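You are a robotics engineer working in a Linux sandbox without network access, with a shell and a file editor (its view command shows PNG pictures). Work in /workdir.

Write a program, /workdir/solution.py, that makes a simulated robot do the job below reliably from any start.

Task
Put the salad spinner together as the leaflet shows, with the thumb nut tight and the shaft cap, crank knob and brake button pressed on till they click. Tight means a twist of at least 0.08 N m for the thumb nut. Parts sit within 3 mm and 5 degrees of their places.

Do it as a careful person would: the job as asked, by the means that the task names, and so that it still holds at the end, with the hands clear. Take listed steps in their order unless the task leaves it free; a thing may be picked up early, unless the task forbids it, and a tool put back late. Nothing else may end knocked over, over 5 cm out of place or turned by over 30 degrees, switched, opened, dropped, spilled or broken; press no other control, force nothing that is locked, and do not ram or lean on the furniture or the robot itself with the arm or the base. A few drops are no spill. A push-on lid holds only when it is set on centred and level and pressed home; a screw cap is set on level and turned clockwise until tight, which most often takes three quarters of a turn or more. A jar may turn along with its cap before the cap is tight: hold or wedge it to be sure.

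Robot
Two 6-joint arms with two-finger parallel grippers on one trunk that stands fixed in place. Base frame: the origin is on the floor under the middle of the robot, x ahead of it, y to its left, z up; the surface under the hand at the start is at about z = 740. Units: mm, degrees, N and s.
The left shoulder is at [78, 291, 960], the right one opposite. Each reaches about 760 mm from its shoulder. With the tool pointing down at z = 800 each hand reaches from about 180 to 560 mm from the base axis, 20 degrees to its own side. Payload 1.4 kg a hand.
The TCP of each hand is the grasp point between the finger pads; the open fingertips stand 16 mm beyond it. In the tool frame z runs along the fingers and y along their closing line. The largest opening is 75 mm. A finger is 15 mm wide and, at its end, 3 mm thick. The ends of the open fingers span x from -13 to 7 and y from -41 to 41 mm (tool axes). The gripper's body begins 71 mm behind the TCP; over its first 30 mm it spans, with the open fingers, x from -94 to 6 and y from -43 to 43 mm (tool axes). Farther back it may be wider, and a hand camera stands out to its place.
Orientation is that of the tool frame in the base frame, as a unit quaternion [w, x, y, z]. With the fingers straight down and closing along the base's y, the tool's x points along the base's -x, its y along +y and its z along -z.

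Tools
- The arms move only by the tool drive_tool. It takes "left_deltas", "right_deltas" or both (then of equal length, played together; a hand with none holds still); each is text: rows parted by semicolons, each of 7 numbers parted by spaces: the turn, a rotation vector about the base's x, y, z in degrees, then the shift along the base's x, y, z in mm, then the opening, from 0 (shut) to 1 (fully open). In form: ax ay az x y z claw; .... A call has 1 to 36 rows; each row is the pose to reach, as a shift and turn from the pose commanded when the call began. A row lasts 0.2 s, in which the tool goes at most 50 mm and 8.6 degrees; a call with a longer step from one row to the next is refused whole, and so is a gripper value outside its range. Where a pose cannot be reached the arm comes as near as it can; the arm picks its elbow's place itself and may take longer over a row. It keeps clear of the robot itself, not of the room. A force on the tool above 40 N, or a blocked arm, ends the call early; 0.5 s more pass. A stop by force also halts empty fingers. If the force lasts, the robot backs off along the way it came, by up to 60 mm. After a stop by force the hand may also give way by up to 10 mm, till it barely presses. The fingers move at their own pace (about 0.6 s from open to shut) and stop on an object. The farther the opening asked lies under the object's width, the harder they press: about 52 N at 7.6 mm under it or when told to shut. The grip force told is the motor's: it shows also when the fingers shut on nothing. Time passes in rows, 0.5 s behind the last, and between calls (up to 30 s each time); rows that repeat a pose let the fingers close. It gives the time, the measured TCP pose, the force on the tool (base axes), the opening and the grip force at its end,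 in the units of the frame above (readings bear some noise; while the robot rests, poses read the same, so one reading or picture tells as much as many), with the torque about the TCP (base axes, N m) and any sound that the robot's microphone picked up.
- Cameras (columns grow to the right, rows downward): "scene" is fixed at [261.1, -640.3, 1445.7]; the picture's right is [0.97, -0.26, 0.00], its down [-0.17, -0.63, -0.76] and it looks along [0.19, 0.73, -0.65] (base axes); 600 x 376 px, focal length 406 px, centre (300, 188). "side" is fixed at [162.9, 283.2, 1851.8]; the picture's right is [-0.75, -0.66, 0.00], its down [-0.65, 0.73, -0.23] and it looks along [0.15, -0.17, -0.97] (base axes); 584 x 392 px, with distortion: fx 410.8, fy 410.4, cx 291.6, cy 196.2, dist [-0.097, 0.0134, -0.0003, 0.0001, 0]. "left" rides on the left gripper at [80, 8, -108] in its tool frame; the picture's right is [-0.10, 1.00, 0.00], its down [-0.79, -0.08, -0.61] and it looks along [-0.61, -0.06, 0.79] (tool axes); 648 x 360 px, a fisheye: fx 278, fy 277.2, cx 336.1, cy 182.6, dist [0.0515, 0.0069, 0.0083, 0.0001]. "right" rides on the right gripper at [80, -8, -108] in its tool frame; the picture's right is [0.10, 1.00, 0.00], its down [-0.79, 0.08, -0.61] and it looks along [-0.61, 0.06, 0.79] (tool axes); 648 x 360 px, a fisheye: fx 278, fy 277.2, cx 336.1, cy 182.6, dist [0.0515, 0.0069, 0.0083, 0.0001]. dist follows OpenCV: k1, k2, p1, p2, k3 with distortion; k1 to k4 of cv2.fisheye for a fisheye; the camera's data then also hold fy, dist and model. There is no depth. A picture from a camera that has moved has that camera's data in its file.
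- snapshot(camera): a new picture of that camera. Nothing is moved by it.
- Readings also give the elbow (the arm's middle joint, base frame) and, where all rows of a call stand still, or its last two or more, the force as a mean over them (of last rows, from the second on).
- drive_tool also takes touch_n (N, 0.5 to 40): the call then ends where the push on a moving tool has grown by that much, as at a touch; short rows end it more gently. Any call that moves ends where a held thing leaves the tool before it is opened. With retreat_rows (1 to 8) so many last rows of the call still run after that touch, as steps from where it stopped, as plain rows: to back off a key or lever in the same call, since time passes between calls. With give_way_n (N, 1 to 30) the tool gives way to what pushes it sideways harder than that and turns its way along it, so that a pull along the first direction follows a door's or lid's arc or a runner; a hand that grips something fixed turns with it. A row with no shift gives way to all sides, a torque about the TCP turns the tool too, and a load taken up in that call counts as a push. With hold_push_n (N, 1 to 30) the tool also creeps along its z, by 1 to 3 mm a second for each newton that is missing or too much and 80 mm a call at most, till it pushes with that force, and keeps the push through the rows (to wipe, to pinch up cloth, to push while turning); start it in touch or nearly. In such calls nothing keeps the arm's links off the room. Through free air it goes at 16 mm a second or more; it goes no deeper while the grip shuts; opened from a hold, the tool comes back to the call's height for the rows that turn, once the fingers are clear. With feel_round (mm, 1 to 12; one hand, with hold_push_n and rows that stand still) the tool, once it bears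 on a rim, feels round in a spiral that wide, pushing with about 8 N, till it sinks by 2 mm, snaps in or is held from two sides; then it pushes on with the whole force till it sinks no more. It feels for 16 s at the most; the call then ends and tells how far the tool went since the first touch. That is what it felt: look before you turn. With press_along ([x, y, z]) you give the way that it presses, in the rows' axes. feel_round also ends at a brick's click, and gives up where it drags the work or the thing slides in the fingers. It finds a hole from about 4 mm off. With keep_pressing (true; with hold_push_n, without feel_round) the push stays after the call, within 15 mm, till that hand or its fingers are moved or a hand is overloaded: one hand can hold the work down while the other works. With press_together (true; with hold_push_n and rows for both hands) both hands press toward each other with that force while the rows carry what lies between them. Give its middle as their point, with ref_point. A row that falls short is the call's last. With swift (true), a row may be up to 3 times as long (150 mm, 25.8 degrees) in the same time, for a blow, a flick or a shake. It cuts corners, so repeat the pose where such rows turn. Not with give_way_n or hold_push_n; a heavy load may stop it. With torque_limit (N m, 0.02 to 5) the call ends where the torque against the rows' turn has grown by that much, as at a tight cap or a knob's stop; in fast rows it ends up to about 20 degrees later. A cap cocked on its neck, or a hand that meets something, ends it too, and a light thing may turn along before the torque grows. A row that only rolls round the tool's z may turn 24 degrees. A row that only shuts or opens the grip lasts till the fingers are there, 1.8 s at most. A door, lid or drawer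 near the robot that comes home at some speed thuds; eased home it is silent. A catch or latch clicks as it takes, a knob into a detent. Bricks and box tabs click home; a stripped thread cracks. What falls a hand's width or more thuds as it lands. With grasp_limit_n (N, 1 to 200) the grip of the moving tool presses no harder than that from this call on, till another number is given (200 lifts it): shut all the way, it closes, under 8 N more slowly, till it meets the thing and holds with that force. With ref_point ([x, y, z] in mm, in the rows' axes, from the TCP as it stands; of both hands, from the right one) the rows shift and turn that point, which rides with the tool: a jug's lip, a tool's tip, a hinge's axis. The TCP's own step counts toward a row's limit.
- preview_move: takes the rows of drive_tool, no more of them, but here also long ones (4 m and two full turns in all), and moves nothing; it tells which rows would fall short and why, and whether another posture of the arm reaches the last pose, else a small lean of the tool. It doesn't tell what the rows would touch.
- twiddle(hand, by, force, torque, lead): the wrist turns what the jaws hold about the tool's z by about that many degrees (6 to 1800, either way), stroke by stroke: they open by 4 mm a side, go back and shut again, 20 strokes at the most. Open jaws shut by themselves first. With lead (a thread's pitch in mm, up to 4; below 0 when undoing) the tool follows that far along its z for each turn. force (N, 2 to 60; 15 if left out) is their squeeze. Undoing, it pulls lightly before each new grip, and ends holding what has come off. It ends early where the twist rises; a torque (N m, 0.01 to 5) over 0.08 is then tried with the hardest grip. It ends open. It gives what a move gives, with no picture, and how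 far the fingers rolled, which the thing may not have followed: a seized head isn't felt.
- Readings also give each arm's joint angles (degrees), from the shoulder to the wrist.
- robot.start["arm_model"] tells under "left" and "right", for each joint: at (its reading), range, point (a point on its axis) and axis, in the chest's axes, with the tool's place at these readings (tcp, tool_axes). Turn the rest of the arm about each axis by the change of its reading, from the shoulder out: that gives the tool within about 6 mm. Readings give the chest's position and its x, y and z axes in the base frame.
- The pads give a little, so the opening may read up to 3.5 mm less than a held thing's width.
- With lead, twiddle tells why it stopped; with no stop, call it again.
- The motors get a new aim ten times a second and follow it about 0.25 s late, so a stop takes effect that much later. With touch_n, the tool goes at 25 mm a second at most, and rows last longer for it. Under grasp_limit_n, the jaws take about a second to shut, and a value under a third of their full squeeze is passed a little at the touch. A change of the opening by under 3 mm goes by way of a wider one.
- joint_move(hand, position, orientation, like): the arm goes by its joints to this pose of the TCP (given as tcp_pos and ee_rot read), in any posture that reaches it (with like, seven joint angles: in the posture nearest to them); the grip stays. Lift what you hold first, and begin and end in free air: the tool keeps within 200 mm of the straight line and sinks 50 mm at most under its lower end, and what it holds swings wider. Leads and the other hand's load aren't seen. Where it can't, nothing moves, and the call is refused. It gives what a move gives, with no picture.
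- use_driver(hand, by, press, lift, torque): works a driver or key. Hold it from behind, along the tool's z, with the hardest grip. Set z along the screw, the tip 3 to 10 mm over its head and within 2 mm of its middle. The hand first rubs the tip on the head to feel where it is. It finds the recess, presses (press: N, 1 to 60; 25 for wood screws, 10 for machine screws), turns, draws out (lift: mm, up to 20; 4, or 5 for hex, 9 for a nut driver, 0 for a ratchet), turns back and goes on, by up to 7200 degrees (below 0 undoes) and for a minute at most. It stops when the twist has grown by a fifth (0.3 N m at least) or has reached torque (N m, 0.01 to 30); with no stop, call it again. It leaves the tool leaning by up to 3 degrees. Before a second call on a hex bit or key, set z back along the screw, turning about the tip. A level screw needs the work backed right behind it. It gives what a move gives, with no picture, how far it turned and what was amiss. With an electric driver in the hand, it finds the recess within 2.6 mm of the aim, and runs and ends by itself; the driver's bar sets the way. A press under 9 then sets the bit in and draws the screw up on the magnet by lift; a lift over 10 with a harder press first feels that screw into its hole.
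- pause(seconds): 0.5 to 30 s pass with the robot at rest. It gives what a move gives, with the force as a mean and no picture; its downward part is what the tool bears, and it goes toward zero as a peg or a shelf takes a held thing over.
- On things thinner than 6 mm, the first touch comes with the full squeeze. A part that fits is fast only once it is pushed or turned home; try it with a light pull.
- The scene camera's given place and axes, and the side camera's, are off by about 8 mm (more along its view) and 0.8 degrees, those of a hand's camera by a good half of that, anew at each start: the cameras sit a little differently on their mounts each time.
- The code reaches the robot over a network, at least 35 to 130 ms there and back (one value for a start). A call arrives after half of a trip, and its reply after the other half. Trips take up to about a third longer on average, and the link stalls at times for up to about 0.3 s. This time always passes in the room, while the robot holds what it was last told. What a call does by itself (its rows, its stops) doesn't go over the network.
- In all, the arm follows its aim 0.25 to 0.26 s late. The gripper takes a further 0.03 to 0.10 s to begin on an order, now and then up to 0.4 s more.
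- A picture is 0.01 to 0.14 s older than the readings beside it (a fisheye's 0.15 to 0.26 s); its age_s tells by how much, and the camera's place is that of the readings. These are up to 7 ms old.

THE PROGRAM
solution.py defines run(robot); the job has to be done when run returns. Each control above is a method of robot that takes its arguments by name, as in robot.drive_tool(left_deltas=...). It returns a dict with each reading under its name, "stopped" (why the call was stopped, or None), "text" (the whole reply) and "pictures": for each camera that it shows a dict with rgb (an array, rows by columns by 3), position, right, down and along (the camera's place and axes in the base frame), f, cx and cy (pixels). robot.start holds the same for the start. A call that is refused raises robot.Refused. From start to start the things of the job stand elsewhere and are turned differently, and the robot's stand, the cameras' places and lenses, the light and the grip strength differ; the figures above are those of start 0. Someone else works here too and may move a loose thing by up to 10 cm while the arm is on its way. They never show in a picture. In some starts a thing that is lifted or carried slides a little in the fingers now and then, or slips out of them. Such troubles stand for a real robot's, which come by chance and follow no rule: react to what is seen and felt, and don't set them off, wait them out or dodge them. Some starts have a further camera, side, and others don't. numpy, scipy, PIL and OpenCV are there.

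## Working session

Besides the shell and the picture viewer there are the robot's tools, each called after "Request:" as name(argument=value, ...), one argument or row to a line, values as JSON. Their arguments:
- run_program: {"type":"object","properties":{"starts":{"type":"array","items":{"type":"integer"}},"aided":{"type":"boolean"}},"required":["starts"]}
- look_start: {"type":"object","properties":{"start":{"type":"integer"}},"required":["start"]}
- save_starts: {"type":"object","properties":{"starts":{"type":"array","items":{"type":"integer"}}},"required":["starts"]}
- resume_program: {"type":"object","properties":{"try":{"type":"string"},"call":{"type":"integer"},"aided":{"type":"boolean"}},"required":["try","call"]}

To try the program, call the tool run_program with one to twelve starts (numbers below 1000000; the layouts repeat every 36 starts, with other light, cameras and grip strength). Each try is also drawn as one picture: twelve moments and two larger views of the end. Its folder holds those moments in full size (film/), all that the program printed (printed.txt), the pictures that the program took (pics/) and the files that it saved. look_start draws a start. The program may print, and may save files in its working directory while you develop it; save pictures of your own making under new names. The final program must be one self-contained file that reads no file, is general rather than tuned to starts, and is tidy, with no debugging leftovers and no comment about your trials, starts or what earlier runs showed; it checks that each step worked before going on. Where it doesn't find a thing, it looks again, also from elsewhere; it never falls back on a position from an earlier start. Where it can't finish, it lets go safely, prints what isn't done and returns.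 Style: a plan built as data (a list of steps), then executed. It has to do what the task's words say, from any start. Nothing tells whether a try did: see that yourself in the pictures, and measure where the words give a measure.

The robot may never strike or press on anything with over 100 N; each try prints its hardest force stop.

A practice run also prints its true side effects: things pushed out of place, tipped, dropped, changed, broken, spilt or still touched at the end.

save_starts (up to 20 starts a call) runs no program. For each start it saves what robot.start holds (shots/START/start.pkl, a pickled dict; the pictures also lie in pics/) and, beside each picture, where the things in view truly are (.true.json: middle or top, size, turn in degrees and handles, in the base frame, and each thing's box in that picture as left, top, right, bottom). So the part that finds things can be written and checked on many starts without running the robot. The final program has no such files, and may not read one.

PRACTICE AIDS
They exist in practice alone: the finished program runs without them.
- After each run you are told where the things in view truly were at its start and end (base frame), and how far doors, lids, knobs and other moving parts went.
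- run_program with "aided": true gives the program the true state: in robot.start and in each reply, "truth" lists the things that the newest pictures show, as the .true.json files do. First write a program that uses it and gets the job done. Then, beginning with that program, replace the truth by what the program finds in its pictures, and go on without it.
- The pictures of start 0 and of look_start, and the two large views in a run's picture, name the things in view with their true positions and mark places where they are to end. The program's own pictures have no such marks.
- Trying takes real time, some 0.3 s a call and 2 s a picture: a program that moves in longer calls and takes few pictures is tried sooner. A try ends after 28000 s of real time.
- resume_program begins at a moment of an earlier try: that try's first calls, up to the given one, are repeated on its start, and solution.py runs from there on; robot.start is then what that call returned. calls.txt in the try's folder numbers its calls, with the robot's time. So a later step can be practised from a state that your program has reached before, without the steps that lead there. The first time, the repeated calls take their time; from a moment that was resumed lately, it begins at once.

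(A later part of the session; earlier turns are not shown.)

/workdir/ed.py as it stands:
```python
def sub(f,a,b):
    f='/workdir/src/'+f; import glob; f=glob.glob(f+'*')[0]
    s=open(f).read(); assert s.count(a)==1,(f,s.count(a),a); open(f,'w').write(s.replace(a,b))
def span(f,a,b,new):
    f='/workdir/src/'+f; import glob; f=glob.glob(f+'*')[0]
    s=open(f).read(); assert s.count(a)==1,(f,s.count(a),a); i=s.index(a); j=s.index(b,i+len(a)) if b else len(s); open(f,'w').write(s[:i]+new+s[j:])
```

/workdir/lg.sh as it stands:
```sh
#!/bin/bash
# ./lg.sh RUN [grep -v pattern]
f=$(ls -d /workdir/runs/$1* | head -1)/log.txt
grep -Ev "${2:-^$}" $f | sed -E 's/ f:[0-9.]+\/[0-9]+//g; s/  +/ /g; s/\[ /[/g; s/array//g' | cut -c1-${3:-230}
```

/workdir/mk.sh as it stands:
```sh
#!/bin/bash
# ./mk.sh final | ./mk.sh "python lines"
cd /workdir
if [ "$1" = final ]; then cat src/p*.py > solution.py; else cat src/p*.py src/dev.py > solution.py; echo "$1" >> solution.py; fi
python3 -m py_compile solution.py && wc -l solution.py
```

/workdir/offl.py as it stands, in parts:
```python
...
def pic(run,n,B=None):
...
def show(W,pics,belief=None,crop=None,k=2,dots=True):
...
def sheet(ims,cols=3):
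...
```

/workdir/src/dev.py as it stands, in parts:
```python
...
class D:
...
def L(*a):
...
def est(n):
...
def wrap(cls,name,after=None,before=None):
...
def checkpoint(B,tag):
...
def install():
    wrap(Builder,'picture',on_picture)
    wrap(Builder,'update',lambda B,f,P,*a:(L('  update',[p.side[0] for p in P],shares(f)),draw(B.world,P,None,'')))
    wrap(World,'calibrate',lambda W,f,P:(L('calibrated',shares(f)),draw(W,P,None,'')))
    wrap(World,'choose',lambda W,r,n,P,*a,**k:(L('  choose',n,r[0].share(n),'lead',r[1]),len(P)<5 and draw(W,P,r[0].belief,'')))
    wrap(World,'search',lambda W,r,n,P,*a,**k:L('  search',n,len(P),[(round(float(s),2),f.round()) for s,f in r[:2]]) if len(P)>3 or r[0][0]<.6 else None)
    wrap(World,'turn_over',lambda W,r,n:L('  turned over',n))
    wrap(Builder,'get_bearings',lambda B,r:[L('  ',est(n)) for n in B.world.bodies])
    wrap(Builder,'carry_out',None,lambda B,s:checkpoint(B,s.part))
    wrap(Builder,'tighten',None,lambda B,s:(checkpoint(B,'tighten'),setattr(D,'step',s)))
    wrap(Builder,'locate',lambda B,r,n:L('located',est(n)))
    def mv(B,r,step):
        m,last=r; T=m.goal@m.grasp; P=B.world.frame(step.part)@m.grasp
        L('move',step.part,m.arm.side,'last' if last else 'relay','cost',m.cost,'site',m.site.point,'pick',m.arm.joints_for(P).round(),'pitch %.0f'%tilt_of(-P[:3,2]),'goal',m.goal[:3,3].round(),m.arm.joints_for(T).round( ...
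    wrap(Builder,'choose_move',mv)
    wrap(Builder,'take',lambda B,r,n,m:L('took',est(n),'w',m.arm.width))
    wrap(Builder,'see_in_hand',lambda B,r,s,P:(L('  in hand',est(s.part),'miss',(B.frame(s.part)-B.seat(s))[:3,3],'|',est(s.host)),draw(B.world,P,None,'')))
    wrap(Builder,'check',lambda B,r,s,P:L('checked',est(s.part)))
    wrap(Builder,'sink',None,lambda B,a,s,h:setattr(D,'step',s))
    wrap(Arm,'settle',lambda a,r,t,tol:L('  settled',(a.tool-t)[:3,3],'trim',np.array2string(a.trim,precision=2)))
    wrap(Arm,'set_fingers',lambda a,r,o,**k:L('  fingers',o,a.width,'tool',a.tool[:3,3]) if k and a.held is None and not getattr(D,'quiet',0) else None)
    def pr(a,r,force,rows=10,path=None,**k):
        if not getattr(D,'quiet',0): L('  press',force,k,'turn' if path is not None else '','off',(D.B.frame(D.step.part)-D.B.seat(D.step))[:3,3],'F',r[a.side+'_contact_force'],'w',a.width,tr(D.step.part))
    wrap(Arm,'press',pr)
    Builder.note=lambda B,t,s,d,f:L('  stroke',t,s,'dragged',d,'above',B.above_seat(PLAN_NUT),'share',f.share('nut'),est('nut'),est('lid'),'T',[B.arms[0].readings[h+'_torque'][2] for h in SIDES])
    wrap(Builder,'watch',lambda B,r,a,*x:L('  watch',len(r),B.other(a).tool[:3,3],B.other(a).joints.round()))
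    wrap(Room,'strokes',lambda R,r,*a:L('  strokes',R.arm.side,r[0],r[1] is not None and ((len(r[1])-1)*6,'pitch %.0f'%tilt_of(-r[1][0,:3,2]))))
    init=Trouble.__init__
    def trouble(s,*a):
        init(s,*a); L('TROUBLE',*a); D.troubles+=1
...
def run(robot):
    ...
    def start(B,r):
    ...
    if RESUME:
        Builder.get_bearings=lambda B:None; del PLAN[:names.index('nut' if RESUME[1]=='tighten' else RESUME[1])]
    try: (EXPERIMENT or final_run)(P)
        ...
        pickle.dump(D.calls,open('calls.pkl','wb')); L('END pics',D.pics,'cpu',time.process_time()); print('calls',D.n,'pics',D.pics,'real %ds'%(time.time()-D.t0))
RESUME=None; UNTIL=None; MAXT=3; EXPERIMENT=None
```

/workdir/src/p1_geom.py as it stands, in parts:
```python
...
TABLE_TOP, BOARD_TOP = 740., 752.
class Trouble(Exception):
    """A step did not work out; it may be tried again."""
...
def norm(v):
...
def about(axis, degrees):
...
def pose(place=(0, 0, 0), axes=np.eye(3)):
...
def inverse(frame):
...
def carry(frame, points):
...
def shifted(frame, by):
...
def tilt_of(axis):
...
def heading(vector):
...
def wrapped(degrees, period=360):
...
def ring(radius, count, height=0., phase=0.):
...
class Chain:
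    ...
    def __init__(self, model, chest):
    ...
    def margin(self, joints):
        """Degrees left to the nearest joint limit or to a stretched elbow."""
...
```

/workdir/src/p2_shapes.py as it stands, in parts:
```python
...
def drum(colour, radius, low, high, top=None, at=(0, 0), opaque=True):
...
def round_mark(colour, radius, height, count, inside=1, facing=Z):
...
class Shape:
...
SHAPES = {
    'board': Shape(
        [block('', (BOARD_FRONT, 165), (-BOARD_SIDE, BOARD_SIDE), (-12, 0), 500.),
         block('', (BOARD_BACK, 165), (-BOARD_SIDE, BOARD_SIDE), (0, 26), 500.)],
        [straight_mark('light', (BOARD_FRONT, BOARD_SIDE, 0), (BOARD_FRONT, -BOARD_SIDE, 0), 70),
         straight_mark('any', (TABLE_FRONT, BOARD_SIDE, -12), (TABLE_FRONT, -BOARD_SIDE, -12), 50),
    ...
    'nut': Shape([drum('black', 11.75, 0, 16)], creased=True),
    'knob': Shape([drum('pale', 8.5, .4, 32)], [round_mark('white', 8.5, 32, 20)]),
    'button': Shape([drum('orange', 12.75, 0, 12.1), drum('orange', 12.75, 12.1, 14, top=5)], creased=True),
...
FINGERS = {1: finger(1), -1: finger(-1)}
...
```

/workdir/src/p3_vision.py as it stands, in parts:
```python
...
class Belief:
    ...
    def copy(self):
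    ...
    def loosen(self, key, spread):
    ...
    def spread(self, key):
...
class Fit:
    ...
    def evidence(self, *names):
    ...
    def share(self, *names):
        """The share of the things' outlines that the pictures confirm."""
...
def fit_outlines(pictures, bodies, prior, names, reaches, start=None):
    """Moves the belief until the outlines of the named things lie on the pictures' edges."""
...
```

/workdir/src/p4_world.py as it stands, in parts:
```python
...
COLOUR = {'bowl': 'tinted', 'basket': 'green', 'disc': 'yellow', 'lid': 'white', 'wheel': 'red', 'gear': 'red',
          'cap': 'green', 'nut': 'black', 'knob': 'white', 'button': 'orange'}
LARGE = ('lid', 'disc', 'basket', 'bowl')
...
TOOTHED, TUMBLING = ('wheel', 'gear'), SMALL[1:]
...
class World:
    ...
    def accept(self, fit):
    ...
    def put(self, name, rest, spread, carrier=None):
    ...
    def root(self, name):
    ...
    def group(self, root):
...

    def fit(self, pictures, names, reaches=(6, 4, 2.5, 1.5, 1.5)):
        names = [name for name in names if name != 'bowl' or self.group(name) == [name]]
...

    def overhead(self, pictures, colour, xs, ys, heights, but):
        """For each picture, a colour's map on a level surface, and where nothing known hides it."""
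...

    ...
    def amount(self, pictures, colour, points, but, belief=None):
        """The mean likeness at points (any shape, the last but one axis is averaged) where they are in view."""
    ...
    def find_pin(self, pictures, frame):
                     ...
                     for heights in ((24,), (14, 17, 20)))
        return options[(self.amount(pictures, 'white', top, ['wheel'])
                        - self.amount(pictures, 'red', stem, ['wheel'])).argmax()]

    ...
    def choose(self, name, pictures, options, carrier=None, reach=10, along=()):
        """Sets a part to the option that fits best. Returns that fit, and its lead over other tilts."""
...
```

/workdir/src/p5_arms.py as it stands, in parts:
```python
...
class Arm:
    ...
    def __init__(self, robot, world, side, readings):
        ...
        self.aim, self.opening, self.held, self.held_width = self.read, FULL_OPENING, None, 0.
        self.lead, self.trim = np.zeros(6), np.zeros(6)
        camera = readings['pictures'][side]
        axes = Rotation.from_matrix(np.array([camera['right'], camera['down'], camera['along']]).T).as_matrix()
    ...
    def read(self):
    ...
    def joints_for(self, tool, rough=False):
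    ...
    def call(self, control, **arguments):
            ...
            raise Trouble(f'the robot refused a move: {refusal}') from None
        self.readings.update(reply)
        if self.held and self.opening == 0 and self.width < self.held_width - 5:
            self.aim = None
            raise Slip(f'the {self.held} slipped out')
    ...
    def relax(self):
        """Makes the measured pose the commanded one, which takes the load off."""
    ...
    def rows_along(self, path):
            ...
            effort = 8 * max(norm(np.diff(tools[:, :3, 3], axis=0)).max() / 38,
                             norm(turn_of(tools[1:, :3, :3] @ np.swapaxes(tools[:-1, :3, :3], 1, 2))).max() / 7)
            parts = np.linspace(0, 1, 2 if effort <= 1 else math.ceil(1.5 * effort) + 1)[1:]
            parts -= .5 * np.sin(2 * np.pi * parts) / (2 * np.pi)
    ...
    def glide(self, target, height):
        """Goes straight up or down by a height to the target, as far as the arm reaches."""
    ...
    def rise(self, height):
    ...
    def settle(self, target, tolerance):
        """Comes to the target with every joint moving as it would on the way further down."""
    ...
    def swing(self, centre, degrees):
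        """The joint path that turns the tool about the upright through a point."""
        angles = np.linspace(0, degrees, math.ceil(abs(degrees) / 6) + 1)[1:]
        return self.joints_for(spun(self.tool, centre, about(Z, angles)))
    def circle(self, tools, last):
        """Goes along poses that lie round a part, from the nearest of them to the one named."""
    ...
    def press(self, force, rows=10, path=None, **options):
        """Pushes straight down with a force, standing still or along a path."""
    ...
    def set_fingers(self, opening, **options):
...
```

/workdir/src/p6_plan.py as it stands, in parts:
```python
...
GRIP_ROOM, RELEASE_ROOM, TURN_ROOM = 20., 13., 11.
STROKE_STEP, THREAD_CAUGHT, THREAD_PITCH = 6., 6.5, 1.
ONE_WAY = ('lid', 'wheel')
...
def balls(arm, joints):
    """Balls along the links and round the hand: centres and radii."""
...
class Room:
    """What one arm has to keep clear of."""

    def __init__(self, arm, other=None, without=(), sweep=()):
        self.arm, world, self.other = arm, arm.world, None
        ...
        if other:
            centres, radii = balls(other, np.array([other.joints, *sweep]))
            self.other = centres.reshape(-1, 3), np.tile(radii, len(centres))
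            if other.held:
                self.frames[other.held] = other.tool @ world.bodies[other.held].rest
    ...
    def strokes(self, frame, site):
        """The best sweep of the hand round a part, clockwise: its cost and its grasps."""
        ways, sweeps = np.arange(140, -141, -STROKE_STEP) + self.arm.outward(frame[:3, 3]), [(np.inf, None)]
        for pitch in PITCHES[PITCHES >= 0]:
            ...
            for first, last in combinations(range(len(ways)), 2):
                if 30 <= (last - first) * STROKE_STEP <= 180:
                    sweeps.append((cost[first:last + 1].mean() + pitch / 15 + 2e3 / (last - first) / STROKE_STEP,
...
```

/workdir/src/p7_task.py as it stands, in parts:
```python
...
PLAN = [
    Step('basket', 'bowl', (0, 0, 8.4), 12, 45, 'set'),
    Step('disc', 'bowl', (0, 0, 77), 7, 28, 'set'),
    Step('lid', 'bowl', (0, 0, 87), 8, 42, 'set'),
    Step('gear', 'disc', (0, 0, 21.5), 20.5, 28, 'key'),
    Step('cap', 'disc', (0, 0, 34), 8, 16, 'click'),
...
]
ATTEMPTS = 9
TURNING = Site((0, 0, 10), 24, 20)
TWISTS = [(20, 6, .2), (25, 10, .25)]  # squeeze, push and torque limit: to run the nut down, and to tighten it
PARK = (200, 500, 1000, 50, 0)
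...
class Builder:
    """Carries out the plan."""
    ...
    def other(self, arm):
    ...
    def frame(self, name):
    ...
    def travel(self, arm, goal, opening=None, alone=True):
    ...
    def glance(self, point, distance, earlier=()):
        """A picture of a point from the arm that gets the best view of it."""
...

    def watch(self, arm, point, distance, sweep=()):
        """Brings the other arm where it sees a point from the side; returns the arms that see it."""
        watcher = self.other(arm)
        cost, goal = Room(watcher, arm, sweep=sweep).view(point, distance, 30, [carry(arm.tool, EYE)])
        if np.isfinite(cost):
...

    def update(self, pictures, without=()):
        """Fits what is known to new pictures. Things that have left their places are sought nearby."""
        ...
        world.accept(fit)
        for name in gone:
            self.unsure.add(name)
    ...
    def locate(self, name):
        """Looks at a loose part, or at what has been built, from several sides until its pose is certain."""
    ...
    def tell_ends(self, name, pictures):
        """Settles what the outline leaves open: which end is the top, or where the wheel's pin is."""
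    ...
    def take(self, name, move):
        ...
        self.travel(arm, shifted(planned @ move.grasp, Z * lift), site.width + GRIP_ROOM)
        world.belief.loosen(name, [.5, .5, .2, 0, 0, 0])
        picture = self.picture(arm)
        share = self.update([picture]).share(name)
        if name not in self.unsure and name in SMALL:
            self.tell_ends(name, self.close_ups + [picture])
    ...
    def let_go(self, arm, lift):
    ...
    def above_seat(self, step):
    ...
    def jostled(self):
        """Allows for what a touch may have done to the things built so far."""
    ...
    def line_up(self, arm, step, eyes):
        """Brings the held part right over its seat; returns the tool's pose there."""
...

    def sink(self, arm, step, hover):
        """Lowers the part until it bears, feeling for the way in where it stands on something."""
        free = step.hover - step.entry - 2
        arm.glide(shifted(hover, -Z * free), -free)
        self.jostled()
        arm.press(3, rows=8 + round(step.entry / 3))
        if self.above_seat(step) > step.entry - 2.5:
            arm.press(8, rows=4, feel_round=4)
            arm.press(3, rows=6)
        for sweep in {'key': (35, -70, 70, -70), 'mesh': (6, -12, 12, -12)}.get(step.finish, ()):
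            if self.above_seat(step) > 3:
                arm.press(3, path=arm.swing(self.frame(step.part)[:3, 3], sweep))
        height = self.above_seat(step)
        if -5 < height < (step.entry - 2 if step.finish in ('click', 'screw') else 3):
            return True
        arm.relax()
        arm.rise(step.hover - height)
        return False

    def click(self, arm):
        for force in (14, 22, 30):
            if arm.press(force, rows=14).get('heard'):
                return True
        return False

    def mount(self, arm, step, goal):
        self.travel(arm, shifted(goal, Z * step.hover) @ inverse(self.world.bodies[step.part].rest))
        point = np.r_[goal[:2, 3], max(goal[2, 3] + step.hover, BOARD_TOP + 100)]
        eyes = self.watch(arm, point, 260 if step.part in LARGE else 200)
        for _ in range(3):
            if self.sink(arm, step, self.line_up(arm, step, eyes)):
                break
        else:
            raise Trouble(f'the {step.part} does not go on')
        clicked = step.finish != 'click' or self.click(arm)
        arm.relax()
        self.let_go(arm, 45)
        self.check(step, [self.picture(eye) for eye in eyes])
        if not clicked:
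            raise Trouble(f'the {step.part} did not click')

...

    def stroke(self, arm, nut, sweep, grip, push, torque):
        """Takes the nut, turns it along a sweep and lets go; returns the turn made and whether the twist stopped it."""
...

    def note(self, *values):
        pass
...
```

```bash
cd /workdir; ./lg.sh 025 'fingers|press 6|press 10' 260 | head -120
```

```text
[331 0s] == checkpoint nut call 331
[331 0s] == checkpoint tighten call 331
[331 0s] strokes left 13.76 (174, 'pitch 16')
[331 0s] strokes right 31.60 (72, 'pitch 47')
[335 12s] watch 1 [199.2 -498.8 1000.1] [-55. 3. 97. 78. 89. -5.]
[336 15s] update ['l'] lid:0.83/56 board:0.75/9 wheel:0.74/69 gear:0.77/29 cap:0.64/40 nut:0.67/47
[337 17s] settled [-0.1 -0.2 -1.2] trim [0. 0. 0. 0. 0. 0.]
[344 68s] update ['l'] lid:0.70/130 board:0.85/30 wheel:0.64/75 gear:0.72/25 cap:0.76/40 nut:0.74/47
[344 68s] stroke 173.44 False dragged -0.22 above 5.66 share 0.74 nut E[525.8 132.1 885.1] y73 t0.8 T[528, 132, 885] y-91 t0 lid E[491.2 160.7 860.5] y-40 t0.9 T[493, 161, 860] y-39 t0 T [0.01, 0.01]
[351 118s] update ['l'] lid:0.73/129 board:0.82/33 wheel:0.61/76 gear:0.69/25 cap:0.81/40 nut:0.77/47
[351 118s] stroke 173.91 False dragged -0.07 above 5.08 share 0.77 nut E[525.4 132.2 884.6] y73 t1.0 T[528, 132, 885] y95 t0 lid E[490.7 160.8 860.5] y-40 t0.9 T[492, 161, 860] y-40 t0 T [0.0, 0.0]
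[358 162s] update ['l'] lid:0.74/128 board:0.86/31 wheel:0.66/72 gear:0.72/25 cap:0.73/40 nut:0.78/47
[358 162s] stroke 173.77 False dragged 0.36 above 4.60 share 0.78 nut E[525.6 131.9 884. ] y73 t1.1 T[528, 131, 884] y-79 t0 lid E[491.1 160.7 860.5] y-40 t1.0 T[493, 160, 860] y-40 t0 T [-0.01, 0.01]
[365 212s] update ['l'] lid:0.75/128 board:0.85/31 wheel:0.65/70 gear:0.73/25 cap:0.76/40 nut:0.80/47
[365 212s] stroke 173.63 False dragged 0.07 above 4.14 share 0.80 nut E[525.3 132. 883.6] y73 t1.2 T[528, 131, 884] y107 t0 lid E[490.8 160.9 860.4] y-40 t0.9 T[493, 160, 860] y-40 t0 T [-0.01, 0.01]
[372 260s] update ['l'] lid:0.75/128 board:0.87/31 wheel:0.64/69 gear:0.71/25 cap:0.77/40 nut:0.81/47
[372 260s] stroke 173.52 False dragged 0.62 above 3.67 share 0.81 nut E[524.9 131.3 883.1] y72 t1.3 T[527, 131, 883] y-66 t0 lid E[490.6 160.6 860.5] y-41 t0.9 T[493, 160, 860] y-41 t0 T [-0.02, -0.02]
[379 307s] update ['l'] lid:0.79/129 board:0.87/31 wheel:0.66/71 gear:0.71/25 cap:0.76/40 nut:0.76/47
[379 307s] stroke 173.74 False dragged 0.62 above 3.21 share 0.76 nut E[524.4 130.9 882.7] y72 t1.3 T[527, 130, 883] y120 t0 lid E[490.5 160.6 860.4] y-42 t0.9 T[493, 160, 860] y-41 t0 T [0.01, -0.01]
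[386 351s] update ['l'] lid:0.78/130 board:0.85/30 wheel:0.65/71 gear:0.70/25 cap:0.78/40 nut:0.77/47
[386 351s] stroke 173.60 False dragged 0.52 above 2.70 share 0.77 nut E[524.6 130.1 882.1] y71 t1.3 T[527, 130, 882] y-54 t0 lid E[490.9 160.1 860.4] y-42 t0.9 T[493, 160, 860] y-42 t0 T [-0.01, -0.01]
[393 391s] update ['l'] lid:0.75/129 board:0.85/26 wheel:0.66/65 gear:0.71/25 cap:0.80/40 nut:0.79/47
[393 391s] stroke 173.12 False dragged 0.82 above 2.21 share 0.79 nut E[524.3 128.8 881.5] y70 t1.4 T[527, 129, 882] y132 t0 lid E[491.1 159.2 860.3] y-43 t0.9 T[493, 160, 860] y-43 t0 T [-0.02, -0.02]
[400 435s] update ['l'] lid:0.80/130 board:0.86/30 wheel:0.67/67 gear:0.67/25 cap:0.77/40 nut:0.75/47
[400 435s] stroke 173.39 False dragged 0.29 above 1.75 share 0.75 nut E[524. 129. 881.1] y70 t1.3 T[527, 129, 881] y-40 t0 lid E[490.9 159.7 860.3] y-43 t0.9 T[493, 160, 860] y-43 t0 T [0.02, 0.03]
[407 476s] update ['l'] lid:0.75/130 board:0.84/28 wheel:0.68/66 gear:0.68/25 cap:0.77/40 nut:0.78/47
[407 476s] stroke 173.61 False dragged 0.45 above 1.16 share 0.78 nut E[524.3 128.4 880.5] y70 t1.4 T[527, 129, 881] y146 t0 lid E[491.4 159.4 860.3] y-44 t0.9 T[494, 160, 860] y-43 t0 T [-0.01, -0.02]
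[414 515s] update ['l'] lid:0.75/131 board:0.83/29 wheel:0.67/67 gear:0.70/25 cap:0.75/40 nut:0.78/47
[414 515s] stroke 173.24 False dragged 0.33 above 0.73 share 0.78 nut E[524.1 128.5 880.1] y69 t1.3 T[527, 128, 880] y-27 t0 lid E[491.4 159.6 860.3] y-44 t0.9 T[494, 160, 860] y-44 t0 T [-0.05, 0.0]
[421 557s] update ['l'] lid:0.79/128 board:0.85/29 wheel:0.64/66 gear:0.70/24 cap:0.76/40 nut:0.74/47
[421 557s] stroke 173.43 False dragged 0.18 above 0.22 share 0.74 nut E[523.7 129.1 879.5] y69 t1.3 T[526, 129, 880] y159 t0 lid E[491.2 160.4 860.3] y-44 t0.9 T[493, 160, 860] y-44 t0 T [-0.01, 0.0]
[425 579s] reply ['stopped in row 15 (left hand): the torque grew by the amount asked; the commanded pose is now the measured one']
[428 584s] update ['l'] lid:0.71/78 board:0.70/9 wheel:0.71/51 gear:0.70/27 cap:0.62/40 nut:0.55/47
[428 584s] stroke 85.01 True dragged -0.65 above -0.00 share 0.55 nut E[523.7 130.1 879.5] y70 t1.1 T[527, 129, 880] y79 t0 lid E[490.8 160.9 860.3] y-44 t0.7 T[493, 160, 860] y-43 t0 T [0.0, -0.02]
[431 595s] reply ['stopped in row 3 (left hand): the torque grew by the amount asked; the commanded pose is now the measured one']
[434 601s] update ['l'] lid:0.42/140 board:0.89/41 wheel:0.35/65 gear:0.57/27 cap:0.77/40 nut:0.20/47
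[434 601s] stroke 14.29 True dragged 2.64 above 0.08 share 0.20 nut E[522.5 128.1 879.4] y67 t1.2 T[520, 123, 880] y68 t0 lid E[491. 160.4 860.1] y-46 t0.8 T[493, 160, 860] y-54 t0 T [0.02, 0.0]
[436 608s] == checkpoint knob call 436
[438 612s] update ['l'] board:0.79/16
[438 612s] search knob 1 [(0.55, ([471., -67., 752.])), (0.0, ([543., -37., 752.]))]
[444 628s] update ['r'] lid:0.69/34 basket:0.74/52 board:0.86/52
[444 629s] search knob 2 [(0.58, ([470., -68., 752.])), (0.0, ([464., -104., 752.]))]
[444 629s] choose knob 0.55 lead 0.19
[444 629s] located knob E[471. -70. 767.6] y-0 t0.2 T[477, -69, 768] y129 t0
[444 629s] move knob left last cost 1.52 site (0, 0, 20) pick [42. 58. 63. 31. 88. -1.] pitch 24 goal [540. 144. 861.] [21. 46. 58. 58. 109. 55.] pitch 23 tilt 1 yaw 80
[450 645s] update ['l'] board:0.81/16 knob:0.26/41
[450 645s] TROUBLE the knob does not lie as it seemed
[453 648s] update ['l'] board:0.79/16
[460 666s] update ['r'] lid:0.66/39 basket:0.68/53 board:0.90/52 wheel:0.69/10
[460 666s] search knob 1 [(0.59, ([471., -68., 752.])), (0.01, ([450., 55., 752.]))]
[460 667s] choose knob 0.56 lead 0.16
[460 667s] located knob E[470.8 -69.4 767.7] y0 t0.2 T[477, -69, 768] y129 t0
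[460 667s] move knob left last cost 5.52 site (0, 0, 20) pick [42. 58. 64. 31. 88. -1.] pitch 24 goal [540. 144. 861.] [21. 46. 59. 58. 109. 55.] pitch 23 tilt 1 yaw 80
[466 685s] update ['l'] board:0.80/16 knob:0.27/41
[466 685s] TROUBLE the knob does not lie as it seemed
[469 688s] update ['l'] board:0.82/16
[469 688s] search knob 1 [(0.58, ([473., -67., 752.])), (0.0, ([551., 80., 752.]))]
[476 703s] update ['r'] lid:0.76/34 basket:0.72/52 board:0.87/53
[476 703s] search knob 1 [(0.56, ([470., -70., 752.])), (0.01, ([449., 50., 752.]))]
[476 703s] choose knob 0.54 lead 0.17
[476 703s] located knob E[470.8 -69.2 767.7] y-0 t0.1 T[477, -69, 768] y129 t0
[476 703s] move knob left last cost 9.03 site (0, 0, 20) pick [42. 46. 95. -6. 87. -0.] pitch 42 goal [540. 144. 861.] [27. 37. 80. 37. 125. 56.] pitch 41 tilt 1 yaw 80
[482 718s] update ['l'] board:0.69/16 knob:0.33/41
[482 718s] TROUBLE the knob does not lie as it seemed
[485 722s] update ['l'] board:0.78/16
[492 741s] update ['r'] lid:0.78/34 basket:0.71/53 board:0.87/52
[492 741s] search knob 1 [(0.59, ([470., -70., 752.])), (0.03, ([452., 53., 752.]))]
[492 742s] choose knob 0.56 lead 0.14
[492 742s] located knob E[471.3 -69.5 767.5] y-0 t0.1 T[477, -69, 768] y129 t0
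[492 742s] move knob left last cost 9.77 site (0, 0, 20) pick [42. 70. 38. 52. 88. -1.] pitch 16 goal [540. 145. 862.] [18. 51. 49. 64. 99. 39.] pitch 15 tilt 1 yaw 65
[498 758s] update ['l'] board:0.75/18 knob:0.53/41
[499 760s] settled [-0.2 0.4 0.1] trim [0. 0. 0. 0. 0. 0.]
[502 765s] took knob E[470.5 -70.2 804.2] y-0 t0.2 T[475, -69, 804] y128 t0 w 17.30
[507 784s] watch 2 [536.1 5.8 963.9] [23. 52. 40. 58. 45. -53.]
[509 787s] update ['l', 'r'] lid:0.40/222 board:0.82/50 wheel:0.29/158 gear:0.39/49 cap:0.47/69 nut:0.22/94 basket:0.61/23
[509 787s] choose knob 0.46 lead 0.10
[509 787s] in hand knob E[541. 148. 896.9] y66 t8.2 T[545, 145, 897] y-167 t1 miss [3.2 3.8 19.3] | wheel E[521.7 127.8 863. ] y43 t0.6 T[520, 123, 863] y32 t0
[509 788s] TROUBLE the left arm does not reach
Traceback (most recent call last):
 File "solution.py", line 2088, in run
 try: (EXPERIMENT or final_run)(P)
 ~~~~~~~~~~~~~~~~~~~~~~~~~^^^
 File "solution.py", line 1967, in run
 builder.carry_out(step)
 ~~~~~~~~~~~~~~~~~^^^^^^
 File "solution.py", line 2009, in g
 r=f(self,*a,**k)
 File "solution.py", line 1952, in carry_out
 self.mount(move.arm, step, move.goal)
 ~~~~~~~~~~^^^^^^^^^^^^^^^^^^^^^^^^^^^
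 File "solution.py", line 1833, in mount
 if self.sink(arm, step, self.line_up(arm, step, eyes)):
 ~~~~~~~~~~~~^^^^^^^^^^^^^^^^^
 File "solution.py", line 1797, in line_up
 arm.settle(target, tolerance)
 ~~~~~~~~~~^^^^^^^^^^^^^^^^^^^
 File "solution.py", line 2009, in g
 r=f(self,*a,**k)
 File "solution.py", line 1123, in settle
 raise Trouble(f'the {self.side} arm does not reach')
 ~~~~~~~^^^^^^^^^^^^^^^^^^^^^^^^^^^^^^^^^^^^^^^
 File "solution.py", line 2071, in trouble
 if D.troubles>MAXT: raise RuntimeError('too many troubles')
 ^^^^^^^^^^^^^^^^^^^^^^^^^^^^^^^^^^^^^^^
RuntimeError: too many troubles
[509 788s] END pics 29 cpu 13.74
```

```bash
cd /workdir && sed -n '337,350p;420,436p' runs/025_start0/calls.txt | tr '\n' ';'; cat > tmp/c1.py <<'EOF'
exec(open('/workdir/offl.py').read())
ims=[]
for n in (438,444,450,482,498,508):
    B,p=pic('025',n); ims+=show(B.world,[p],crop=B.frame('knob')[:3,3]+[0,0,16],k=5,dots=n in(450,482,498))
sheet(ims)
EOF
python3 tmp/c1.py
```

```text
337 688.5 s drive_tool;338 689.7 s drive_tool;339 693.5 s drive_tool;340 694.9 s drive_tool;341 701.8 s drive_tool;342 702.6 s joint_move;343 703.7 s drive_tool;344 703.8 s snapshot;345 707.9 s drive_tool;346 711.5 s drive_tool;347 713.1 s drive_tool;348 720.1 s drive_tool;349 721.0 s joint_move;350 722.1 s drive_tool;420 901.6 s drive_tool;421 901.7 s snapshot;422 905.8 s drive_tool;423 909.4 s drive_tool;424 910.9 s drive_tool;425 915.6 s drive_tool;426 916.5 s joint_move;427 917.5 s drive_tool;428 917.6 s snapshot;429 921.7 s drive_tool;430 923.1 s drive_tool;431 924.7 s drive_tool;432 925.6 s joint_move;433 926.6 s drive_tool;434 926.8 s snapshot;435 930.4 s drive_tool;436 932.0 s drive_tool;
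```

View /workdir/tmp/v.png

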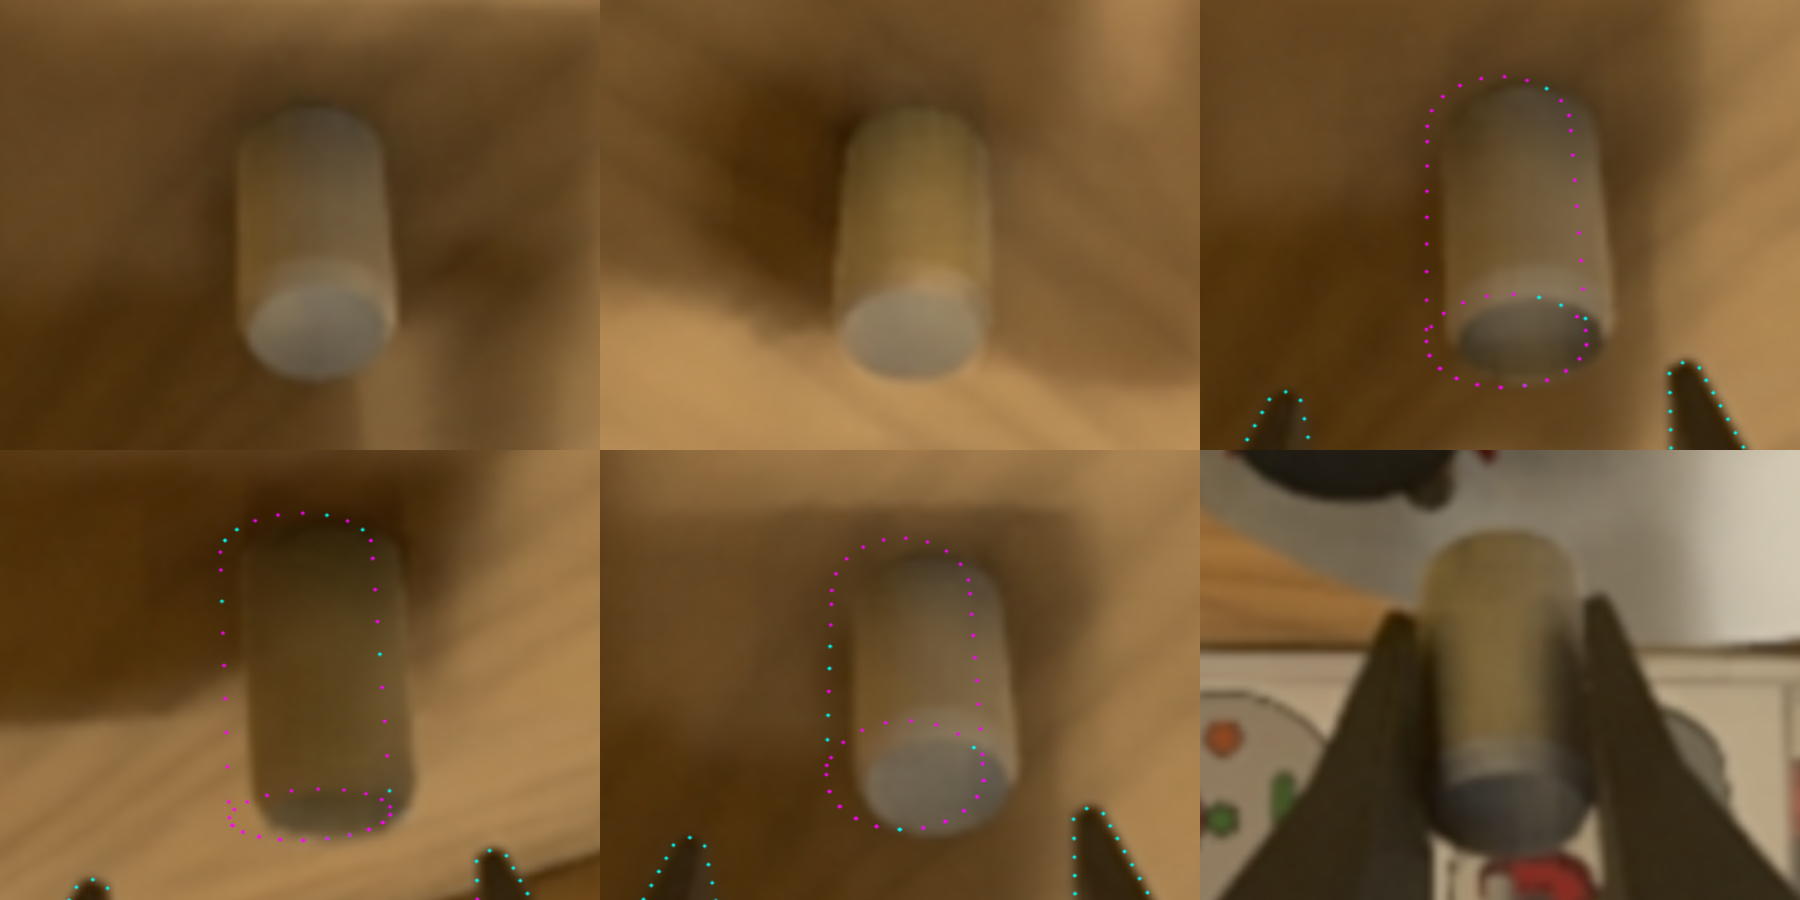

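```bash
cd /workdir && cat > tmp/c1.py <<'EOF'
exec(open('/workdir/offl.py').read())
import copy
PP=[pic('025',n) for n in (438,444,450,466,482,498,507+1,509)]
def test(shape,dr=False):
    SHAPES['knob']=shape; out=[]; ims=[]
    for B,p in PP:
        W=B.world; b=W.belief.copy(); W.belief.loosen('knob',[2,2,.2,0,0,0])
        f=W.fit([p],['knob']); out.append(f.share('knob'))
        if dr: ims+=show(W,[p],f.belief,crop=B.frame('knob')[:3,3]+[0,0,16],k=5)
        W.belief=b
    if dr: sheet(ims[:6])
    return np.round(out,2).tolist(),np.mean(out).round(3)
print('old',test(SHAPES['knob']))
for r in (8.5,8.75,9):
  for hs,rt,ht in ((29.5,7.3,32),(30.5,7.5,32),(30,7.8,32),(30,7,32),(30.5,8,32)):
    s=Shape([drum('pale',r,.4,hs),drum('pale',r,hs,ht,top=rt)],[round_mark('crease',rt,ht,20)])
    print(r,hs,rt,test(s))
EOF
python3 tmp/c1.py
```

```text
old ([0.51, 0.58, 0.29, 0.27, 0.34, 0.51, 0.29, 0.61], np.float64(0.424))
8.5 29.5 7.3 ([0.52, 0.6, 0.54, 0.56, 0.65, 0.56, 0.75, 0.6], np.float64(0.596))
8.5 30.5 7.5 ([0.6, 0.62, 0.6, 0.62, 0.71, 0.62, 0.67, 0.59], np.float64(0.628))
8.5 30 7.8 ([0.62, 0.67, 0.62, 0.57, 0.71, 0.64, 0.66, 0.59], np.float64(0.635))
8.5 30 7 ([0.53, 0.61, 0.52, 0.49, 0.62, 0.47, 0.68, 0.55], np.float64(0.559))
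8.5 30.5 8 ([0.62, 0.65, 0.6, 0.54, 0.67, 0.61, 0.62, 0.56], np.float64(0.61))
8.75 29.5 7.3 ([0.6, 0.58, 0.66, 0.65, 0.71, 0.33, 0.73, 0.6], np.float64(0.606))
8.75 30.5 7.5 ([0.67, 0.61, 0.69, 0.68, 0.71, 0.15, 0.67, 0.64], np.float64(0.604))
8.75 30 7.8 ([0.72, 0.66, 0.73, 0.68, 0.74, 0.35, 0.64, 0.62], np.float64(0.644))
8.75 30 7 ([0.6, 0.61, 0.57, 0.56, 0.66, 0.22, 0.67, 0.62], np.float64(0.564))
8.75 30.5 8 ([0.73, 0.67, 0.68, 0.64, 0.7, 0.19, 0.56, 0.64], np.float64(0.601))
9 29.5 7.3 ([0.66, 0.59, 0.71, 0.67, 0.69, 0.54, 0.7, 0.59], np.float64(0.644))
9 30.5 7.5 ([0.73, 0.61, 0.72, 0.72, 0.69, 0.15, 0.66, 0.65], np.float64(0.616))
9 30 7.8 ([0.77, 0.67, 0.79, 0.71, 0.69, 0.29, 0.62, 0.61], np.float64(0.645))
9 30 7 ([0.63, 0.63, 0.6, 0.61, 0.65, 0.13, 0.68, 0.64], np.float64(0.574))
9 30.5 8 ([0.78, 0.7, 0.71, 0.67, 0.66, 0.16, 0.57, 0.68], np.float64(0.617))
```

```bash
cd /workdir
grep -E "press|fingers|reply" runs/023_start0/log.txt | sed -n '1,60p' | cut -c1-200 | grep -B3 -A3 snap
cat > tmp/e1.py <<'EOF'
exec(open('/workdir/ed.py').read())
sub('p2',"Shape([drum('pale', 8.5, .4, 32)], [round_mark('white', 8.5, 32, 20)]),","Shape([drum('pale', 8.9, .4, 30), drum('pale', 8.9, 30, 32, top=7.8)], [round_mark('crease', 7.8, 32, 20)]),")
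span('p4',"    def fit(self, pictures","    def overhead",'''    def fit(self, pictures, names, reaches=(6, 4, 2.5, 1.5, 1.5), guesses=()):
        """The best fit from what is believed, or from a guess: a thing and a change of its pose."""
        names, fits = [name for name in names if name != 'bowl' or self.group(name) == [name]], []
        for name, change in [('board', 0), *guesses]:
            start = self.belief.mean.copy()
            start[self.belief.at.get(name, [])] += change
            fits.append(fit_outlines(pictures, self.bodies, self.belief, names, reaches, start))
        return max(fits, key=lambda fit: fit.share(*names))

''')
sub('p4','''        return options[(self.amount(pictures, 'white', top, ['wheel'])
                        - self.amount(pictures, 'red', stem, ['wheel'])).argmax()]''','''        score = self.amount(pictures, 'white', top, ['wheel']) - self.amount(pictures, 'red', stem, ['wheel'])
        return options[(score + .2 * (np.arange(26) == 0)).argmax()]''')
sub('p5',"self.lead, self.trim = np.zeros(6), np.zeros(6)\n        camera","self.lead, self.trim, self.clicked = np.zeros(6), np.zeros(6), False\n        camera")
sub('p5',"        self.readings.update(reply)\n","        self.readings.update(reply)\n        self.clicked |= any(sound in str(reply.get('heard')) for sound in ('snap', 'click'))\n")
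sub('p5',"swapaxes(tools[:-1, :3, :3], 1, 2))).max() / 7)","swapaxes(tools[:-1, :3, :3], 1, 2))).max() / 7.6)")
sub('p5',"math.ceil(1.5 * effort) + 1","math.ceil(1.6 * effort) + 1")
sub('p5',"math.ceil(abs(degrees) / 6) + 1","math.ceil(abs(degrees) / 7.5) + 1")
sub('p6',"STROKE_STEP, THREAD_CAUGHT, THREAD_PITCH = 6.,","STROKE_STEP, THREAD_CAUGHT, THREAD_PITCH = 7.5,")
sub('p6',"np.arange(140, -141, -STROKE_STEP)","np.arange(135, -136, -STROKE_STEP)")
sub('p6',"if 30 <= (last - first) * STROKE_STEP <= 180:","if 30 <= (last - first) * STROKE_STEP <= 195:")
sub('p6',"def __init__(self, arm, other=None, without=(), sweep=()):","def __init__(self, arm, other=None, without=()):")
sub('p6','''            centres, radii = balls(other, np.array([other.joints, *sweep]))
            self.other = centres.reshape(-1, 3), np.tile(radii, len(centres))
''','''            self.other = balls(other, other.joints)
''')
sub('p7',"def watch(self, arm, point, distance, sweep=()):","def watch(self, arm, point, distance):")
sub('p7',"Room(watcher, arm, sweep=sweep)","Room(watcher, arm)")
span('p7',"    def update(self, pictures","        for name in gone:",'''    def update(self, pictures, without=(), doubted=None):
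        """Fits what is known to new pictures. Things that have left their places are sought nearby."""
        world = self.world
        names = [name for name in world.bodies if name not in without and world.root(name) not in self.unsure]
        fingers = [(arm.side, way) for arm in self.arms for way in FINGERS if not arm.held]
        guesses = [(doubted, np.r_[shift, 0, 0, 0]) for shift in ring(3, 4)] if doubted else []
        if 'lid' in names and world.root('lid') == 'bowl' and world.belief.spread('lid')[5] > 1.8:
            guesses += [('lid', np.r_[np.zeros(5), yaw]) for yaw in (-14, -7, 7, 14)]
        fit = world.fit(pictures, names + fingers, guesses=guesses)
        gone = [name for name in names if name in COLOUR
                and fit.evidence(*world.group(name)) > 14 and fit.share(*world.group(name)) < .25]
        if gone:
            fit = world.fit(pictures, [name for name in names if world.root(name) not in gone] + fingers)
        world.accept(fit)
''')
sub('p7','''        world.belief.loosen(name, [.5, .5, .2, 0, 0, 0])
        picture = self.picture(arm)
        share = self.update([picture]).share(name)
''','''        world.belief.loosen(name, [1, 1, .2, 0, 0, 0])
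        picture = self.picture(arm)
        share = self.update([picture], doubted=name).share(name)
''')
span('p7',"    def sink(self, arm","    def stroke(self",'''    def sink(self, arm, step, hover):
        """Lowers the part until it bears, feeling for the way in where it stands on something."""
        free, arm.clicked = step.hover - step.entry - 2, False
        arm.glide(shifted(hover, -Z * free), -free)
        self.jostled()
        arm.press(3, rows=8 + round(step.entry / 3))
        if self.above_seat(step) > step.entry - 2.5:
            arm.press(8, rows=4, feel_round=4)
            arm.press(3, rows=6)
        for sweep in {'key': (35, -70, 70, -70), 'mesh': (6, -12, 12, -12)}.get(step.finish, ()):
            if self.above_seat(step) > 3:
                arm.press(3, path=arm.swing(self.frame(step.part)[:3, 3], sweep))
        down = -5 < self.above_seat(step) < (step.entry - 2 if step.finish in ('click', 'screw') else 3)
        if step.finish == 'click':
            for force in CLICK_FORCES:
                if down and not arm.clicked:
                    arm.press(force, rows=14)
            down = arm.clicked
        arm.relax()
        if not down:
            arm.rise(step.hover - self.above_seat(step))
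        return down

    def mount(self, arm, step, goal):
        self.travel(arm, shifted(goal, Z * step.hover) @ inverse(self.world.bodies[step.part].rest))
        point = np.r_[goal[:2, 3], max(goal[2, 3] + step.hover, BOARD_TOP + 100)]
        distance = 260 if step.part in LARGE else 200
        eyes = self.watch(arm, point, distance)
        if not any(self.sink(arm, step, self.line_up(arm, step, eyes)) for _ in range(3)):
            raise Trouble(f'the {step.part} does not go on')
        self.let_go(arm, 45)
        if not self.check(step, [self.picture(eye) for eye in eyes], 1):
            first = self.glance(goal[:3, 3], distance)
            if not self.check(step, [first, self.glance(goal[:3, 3], distance, [first])], 3):
                raise Trouble(f'the {step.part} is not on its seat')

    def check(self, step, pictures, doubt):
        """Tells whether pictures show a part on its seat; if so, it counts with its host from then on."""
        world, name = self.world, step.part
        self.update(pictures, [name])
        if 'bowl' in self.unsure:
            self.locate('bowl')
            pictures = self.close_ups
        seat, lifts = inverse(world.frame(step.host)) @ self.seat(step), (0, THREAD_CAUGHT, step.entry)
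        twists = np.arange(3) * SHAPES[name].period / 3 if name in TOOTHED else (0,)
        options = [(seat @ pose(Z * lift, about(Z, wrapped(twist, SHAPES[name].period or 1))),
                    [*[1.6 * doubt] * 5, min(SHAPES[name].period, 5)], 0) for lift, twist in product(lifts, twists)]
        fit = world.choose(name, pictures, options, step.host, reach=4 * doubt)[0]
        world.accept(fit)
        off = inverse(seat) @ world.bodies[name].rest
        highest = THREAD_CAUGHT + 1.8 if step.finish == 'screw' else 2.2
        seated = fit.share(name) > .3 and norm(off[:2, 3]) < 2.5 and off[2, 3] < highest and tilt_of(off[:3, 2]) < 4
        if seated:
            world.put(name, seat @ pose(off[:3, 3] * Z * (step.finish == 'screw'), about(Z, heading(off[:3, 0]))),
                      [.5, .5, .5, .3, .3, min(SHAPES[name].period, 2)], step.host)
        else:
            world.put(name, world.frame(name), [2, 2, 2, 3, 3, min(SHAPES[name].period, 6)])
        if seated or (doubt > 1 and fit.share(name) > .45):
            self.unsure.discard(name)
        return seated

''')
span('p7',"    def stroke(self, arm","    def note(self",'''    def stroke(self, arm, sweep, grip, push, torque):
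        """Takes the nut, turns it along a sweep and lets go. Returns the turn, and whether the nut held against it."""
        world = self.world
        nut, lid = world.frame('nut')[:3, 3], world.frame('lid')
        arm.circle(shifted(sweep, nut), 0)
        arm.set_fingers(0, grasp_limit_n=grip)
        if abs(arm.width - TURNING.width) > 4:
            arm.set_fingers(TURNING.width + TURN_ROOM)
            raise Trouble('the fingers missed the nut')
        start = arm.tool
        stopped = arm.press(push, path=arm.swing(nut, -STROKE_STEP * (len(sweep) - 1)), torque_limit=torque)['stopped']
        change = arm.tool @ inverse(start)
        turned = (45 - heading(change[:3, 0])) % 360 - 45
        arm.set_fingers(TURNING.width + TURN_ROOM)
        world.bodies['lid'].rest = world.bodies['lid'].rest @ pose(axes=about(Z, wrapped(
            heading(carry(change, nut) - lid[:3, 3]) - heading(nut - lid[:3, 3]))))
        self.jostled()
        return turned, bool(stopped)

    def tighten(self, step):
        """Screws the nut down stroke by stroke, until it has reached its seat and twice held against the twist."""
        world, name = self.world, step.part
        seat, nut = self.seat(step), world.frame(name)[:3, 3]
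        _, sweep, arm = min(((*Room(arm, without=[name]).strokes(seat, TURNING), arm) for arm in self.arms),
                            key=lambda option: option[0])
        if sweep is None:
            raise Trouble('there is no room to turn the nut')
        door = arm.chain.margin(arm.joints_for(shifted(sweep, nut + 30 * Z))).argmax()
        self.travel(arm, shifted(sweep[door], nut + 24 * Z), TURNING.width + TURN_ROOM)
        self.update([self.picture(arm)])
        if 'bowl' in self.unsure:
            raise Trouble('the bowl is not where it was')
        nut = world.frame(name)[:3, 3]
        arm.settle(shifted(sweep[door], nut + 24 * Z), 1)
        arm.glide(shifted(sweep[door], nut), -24)
        holds, total = 0, 0
        try:
            while holds < 2:
                lid, nut = world.frame('lid'), world.frame(name)[:3, 3]
                if 'bowl' in self.unsure or total > 12 * 360:
                    raise Trouble('the nut does not go down')
                turned, stopped = self.stroke(arm, sweep, *TWISTS[holds])
                total += max(turned, 30)
                drop = min(turned / 360 * THREAD_PITCH, max(self.above_seat(step), 0))
                world.bodies[name].rest = shifted(world.bodies[name].rest, -Z * drop)
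                world.belief.loosen(name, [0, 0, .15, 0, 0, 0])
                fit = self.update([self.picture(arm)])
                dragged = wrapped(heading(lid[:3, 0]) - heading(world.frame('lid')[:3, 0]))
                self.note(turned, stopped, dragged, fit)
                holds = holds + 1 if (stopped or dragged > 4) and self.above_seat(step) < 1.3 else 0
        finally:
            arm.circle(shifted(sweep, nut if 'bowl' in self.unsure else world.frame(name)[:3, 3]), door)
            arm.rise(45)
        pictures = [self.picture(arm)]
        self.update(pictures)
        self.tell_ends('wheel', pictures)

''')
sub('p7',"ATTEMPTS = 9\n","ATTEMPTS = 9\nCLICK_FORCES = (14, 22, 30)\n")
sub('dev',"wrap(Builder,'update',lambda B,f,P,*a:","wrap(Builder,'update',lambda B,f,P,*a,**k:")
sub('dev',"wrap(Builder,'check',lambda B,r,s,P:L('checked',est(s.part)))","wrap(Builder,'check',lambda B,r,s,P,d:L('checked',r,est(s.part)))")
sub('dev',"    Builder.note=lambda B,t,s,d,f:L(","    Builder.note=lambda B,t,s,d,f:checkpoint(B,'stroke%d'%D.n) or L(")
EOF
python3 tmp/e1.py; ls runs/025_start0/*.pkl | head -30 | tr '\n' ' '
```

```text
[169 324s]   press 3 {} turn off [ 1.3 -0.2 -0.7] F [-1.1, 0.3, 1.8] w 27.70 T[493, 162, 857] y57 t2
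[191 379s]   fingers 0 19.00 tool [374.7  -2.9 770.8]
[207 434s]   press 3 {}  off [ 2.  -1.1 -0.3] F [0.6, -0.4, 4.0] w 19.00 T[494, 160, 872] y84 t2
[208 448s]   reply ['heard: snap']
[208 448s]   press 14 {}  off [ 2.7 -1.3 -3.3] F [-1.6, 1.4, 15.2] w 19.00 T[494, 160, 871] y84 t2
[225 500s]   reply ["left hand out of reach, approached as far as the arm can: row 12 (row 12: the arm would meet the robot's body; short by 4.0 mm and 0.0 degrees)"]
[232 519s]   fingers 0 16.80 tool [277.6  71.7 782.1]
runs/025_start0/calls.pkl runs/025_start0/p0336_left.pkl runs/025_start0/p0344_left.pkl runs/025_start0/p0351_left.pkl runs/025_start0/p0358_left.pkl runs/025_start0/p0365_left.pkl runs/025_start0/p0372_left.pkl runs/025_start0/p0379_left.pkl runs/025_start0/p0386_left.pkl runs/025_start0/p0393_left.pkl runs/025_start0/p0400_left.pkl runs/025_start0/p0407_left.pkl runs/025_start0/p0414_left.pkl runs/025_start0/p0421_left.pkl runs/025_start0/p0428_left.pkl runs/025_start0/p0434_left.pkl runs/025_start0/p0438_left.pkl runs/025_start0/p0444_right.pkl runs/025_start0/p0450_left.pkl runs/025_start0/p0453_left.pkl runs/025_start0/p0460_right.pkl runs/025_start0/p0466_left.pkl runs/025_start0/p0469_left.pkl runs/025_start0/p0476_right.pkl runs/025_start0/p0482_left.pkl runs/025_start0/p0485_left.pkl runs/025_start0/p0492_right.pkl runs/025_start0/p0498_left.pkl runs/025_start0/p0508_left.pkl runs/025_start0/p0509_right.pkl 
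```

```bash
cd /workdir && cat > tmp/e1.py <<'EOF'
exec(open('/workdir/ed.py').read())
sub('p4',"[('board', 0), *guesses]","[(None, 0), *guesses]")
sub('dev',"    try: (EXPERIMENT or final_run)(P)","    PLAN[:]=[s for s in PLAN if s.part not in SKIP]\n    try: (EXPERIMENT or final_run)(P)")
sub('dev',"RESUME=None; UNTIL=None;","SKIP=(); RESUME=None; UNTIL=None;")
sub('dev',"del PLAN[:names.index('nut' if RESUME[1]=='tighten' else RESUME[1])]","del PLAN[:names.index(RESUME[1] if RESUME[1] in names else 'nut')]")
EOF
python3 tmp/e1.py; ./mk.sh "RESUME=('023_start0','tighten'); MAXT=3; SKIP=('nut',)"
```

```text
2111 solution.py
```

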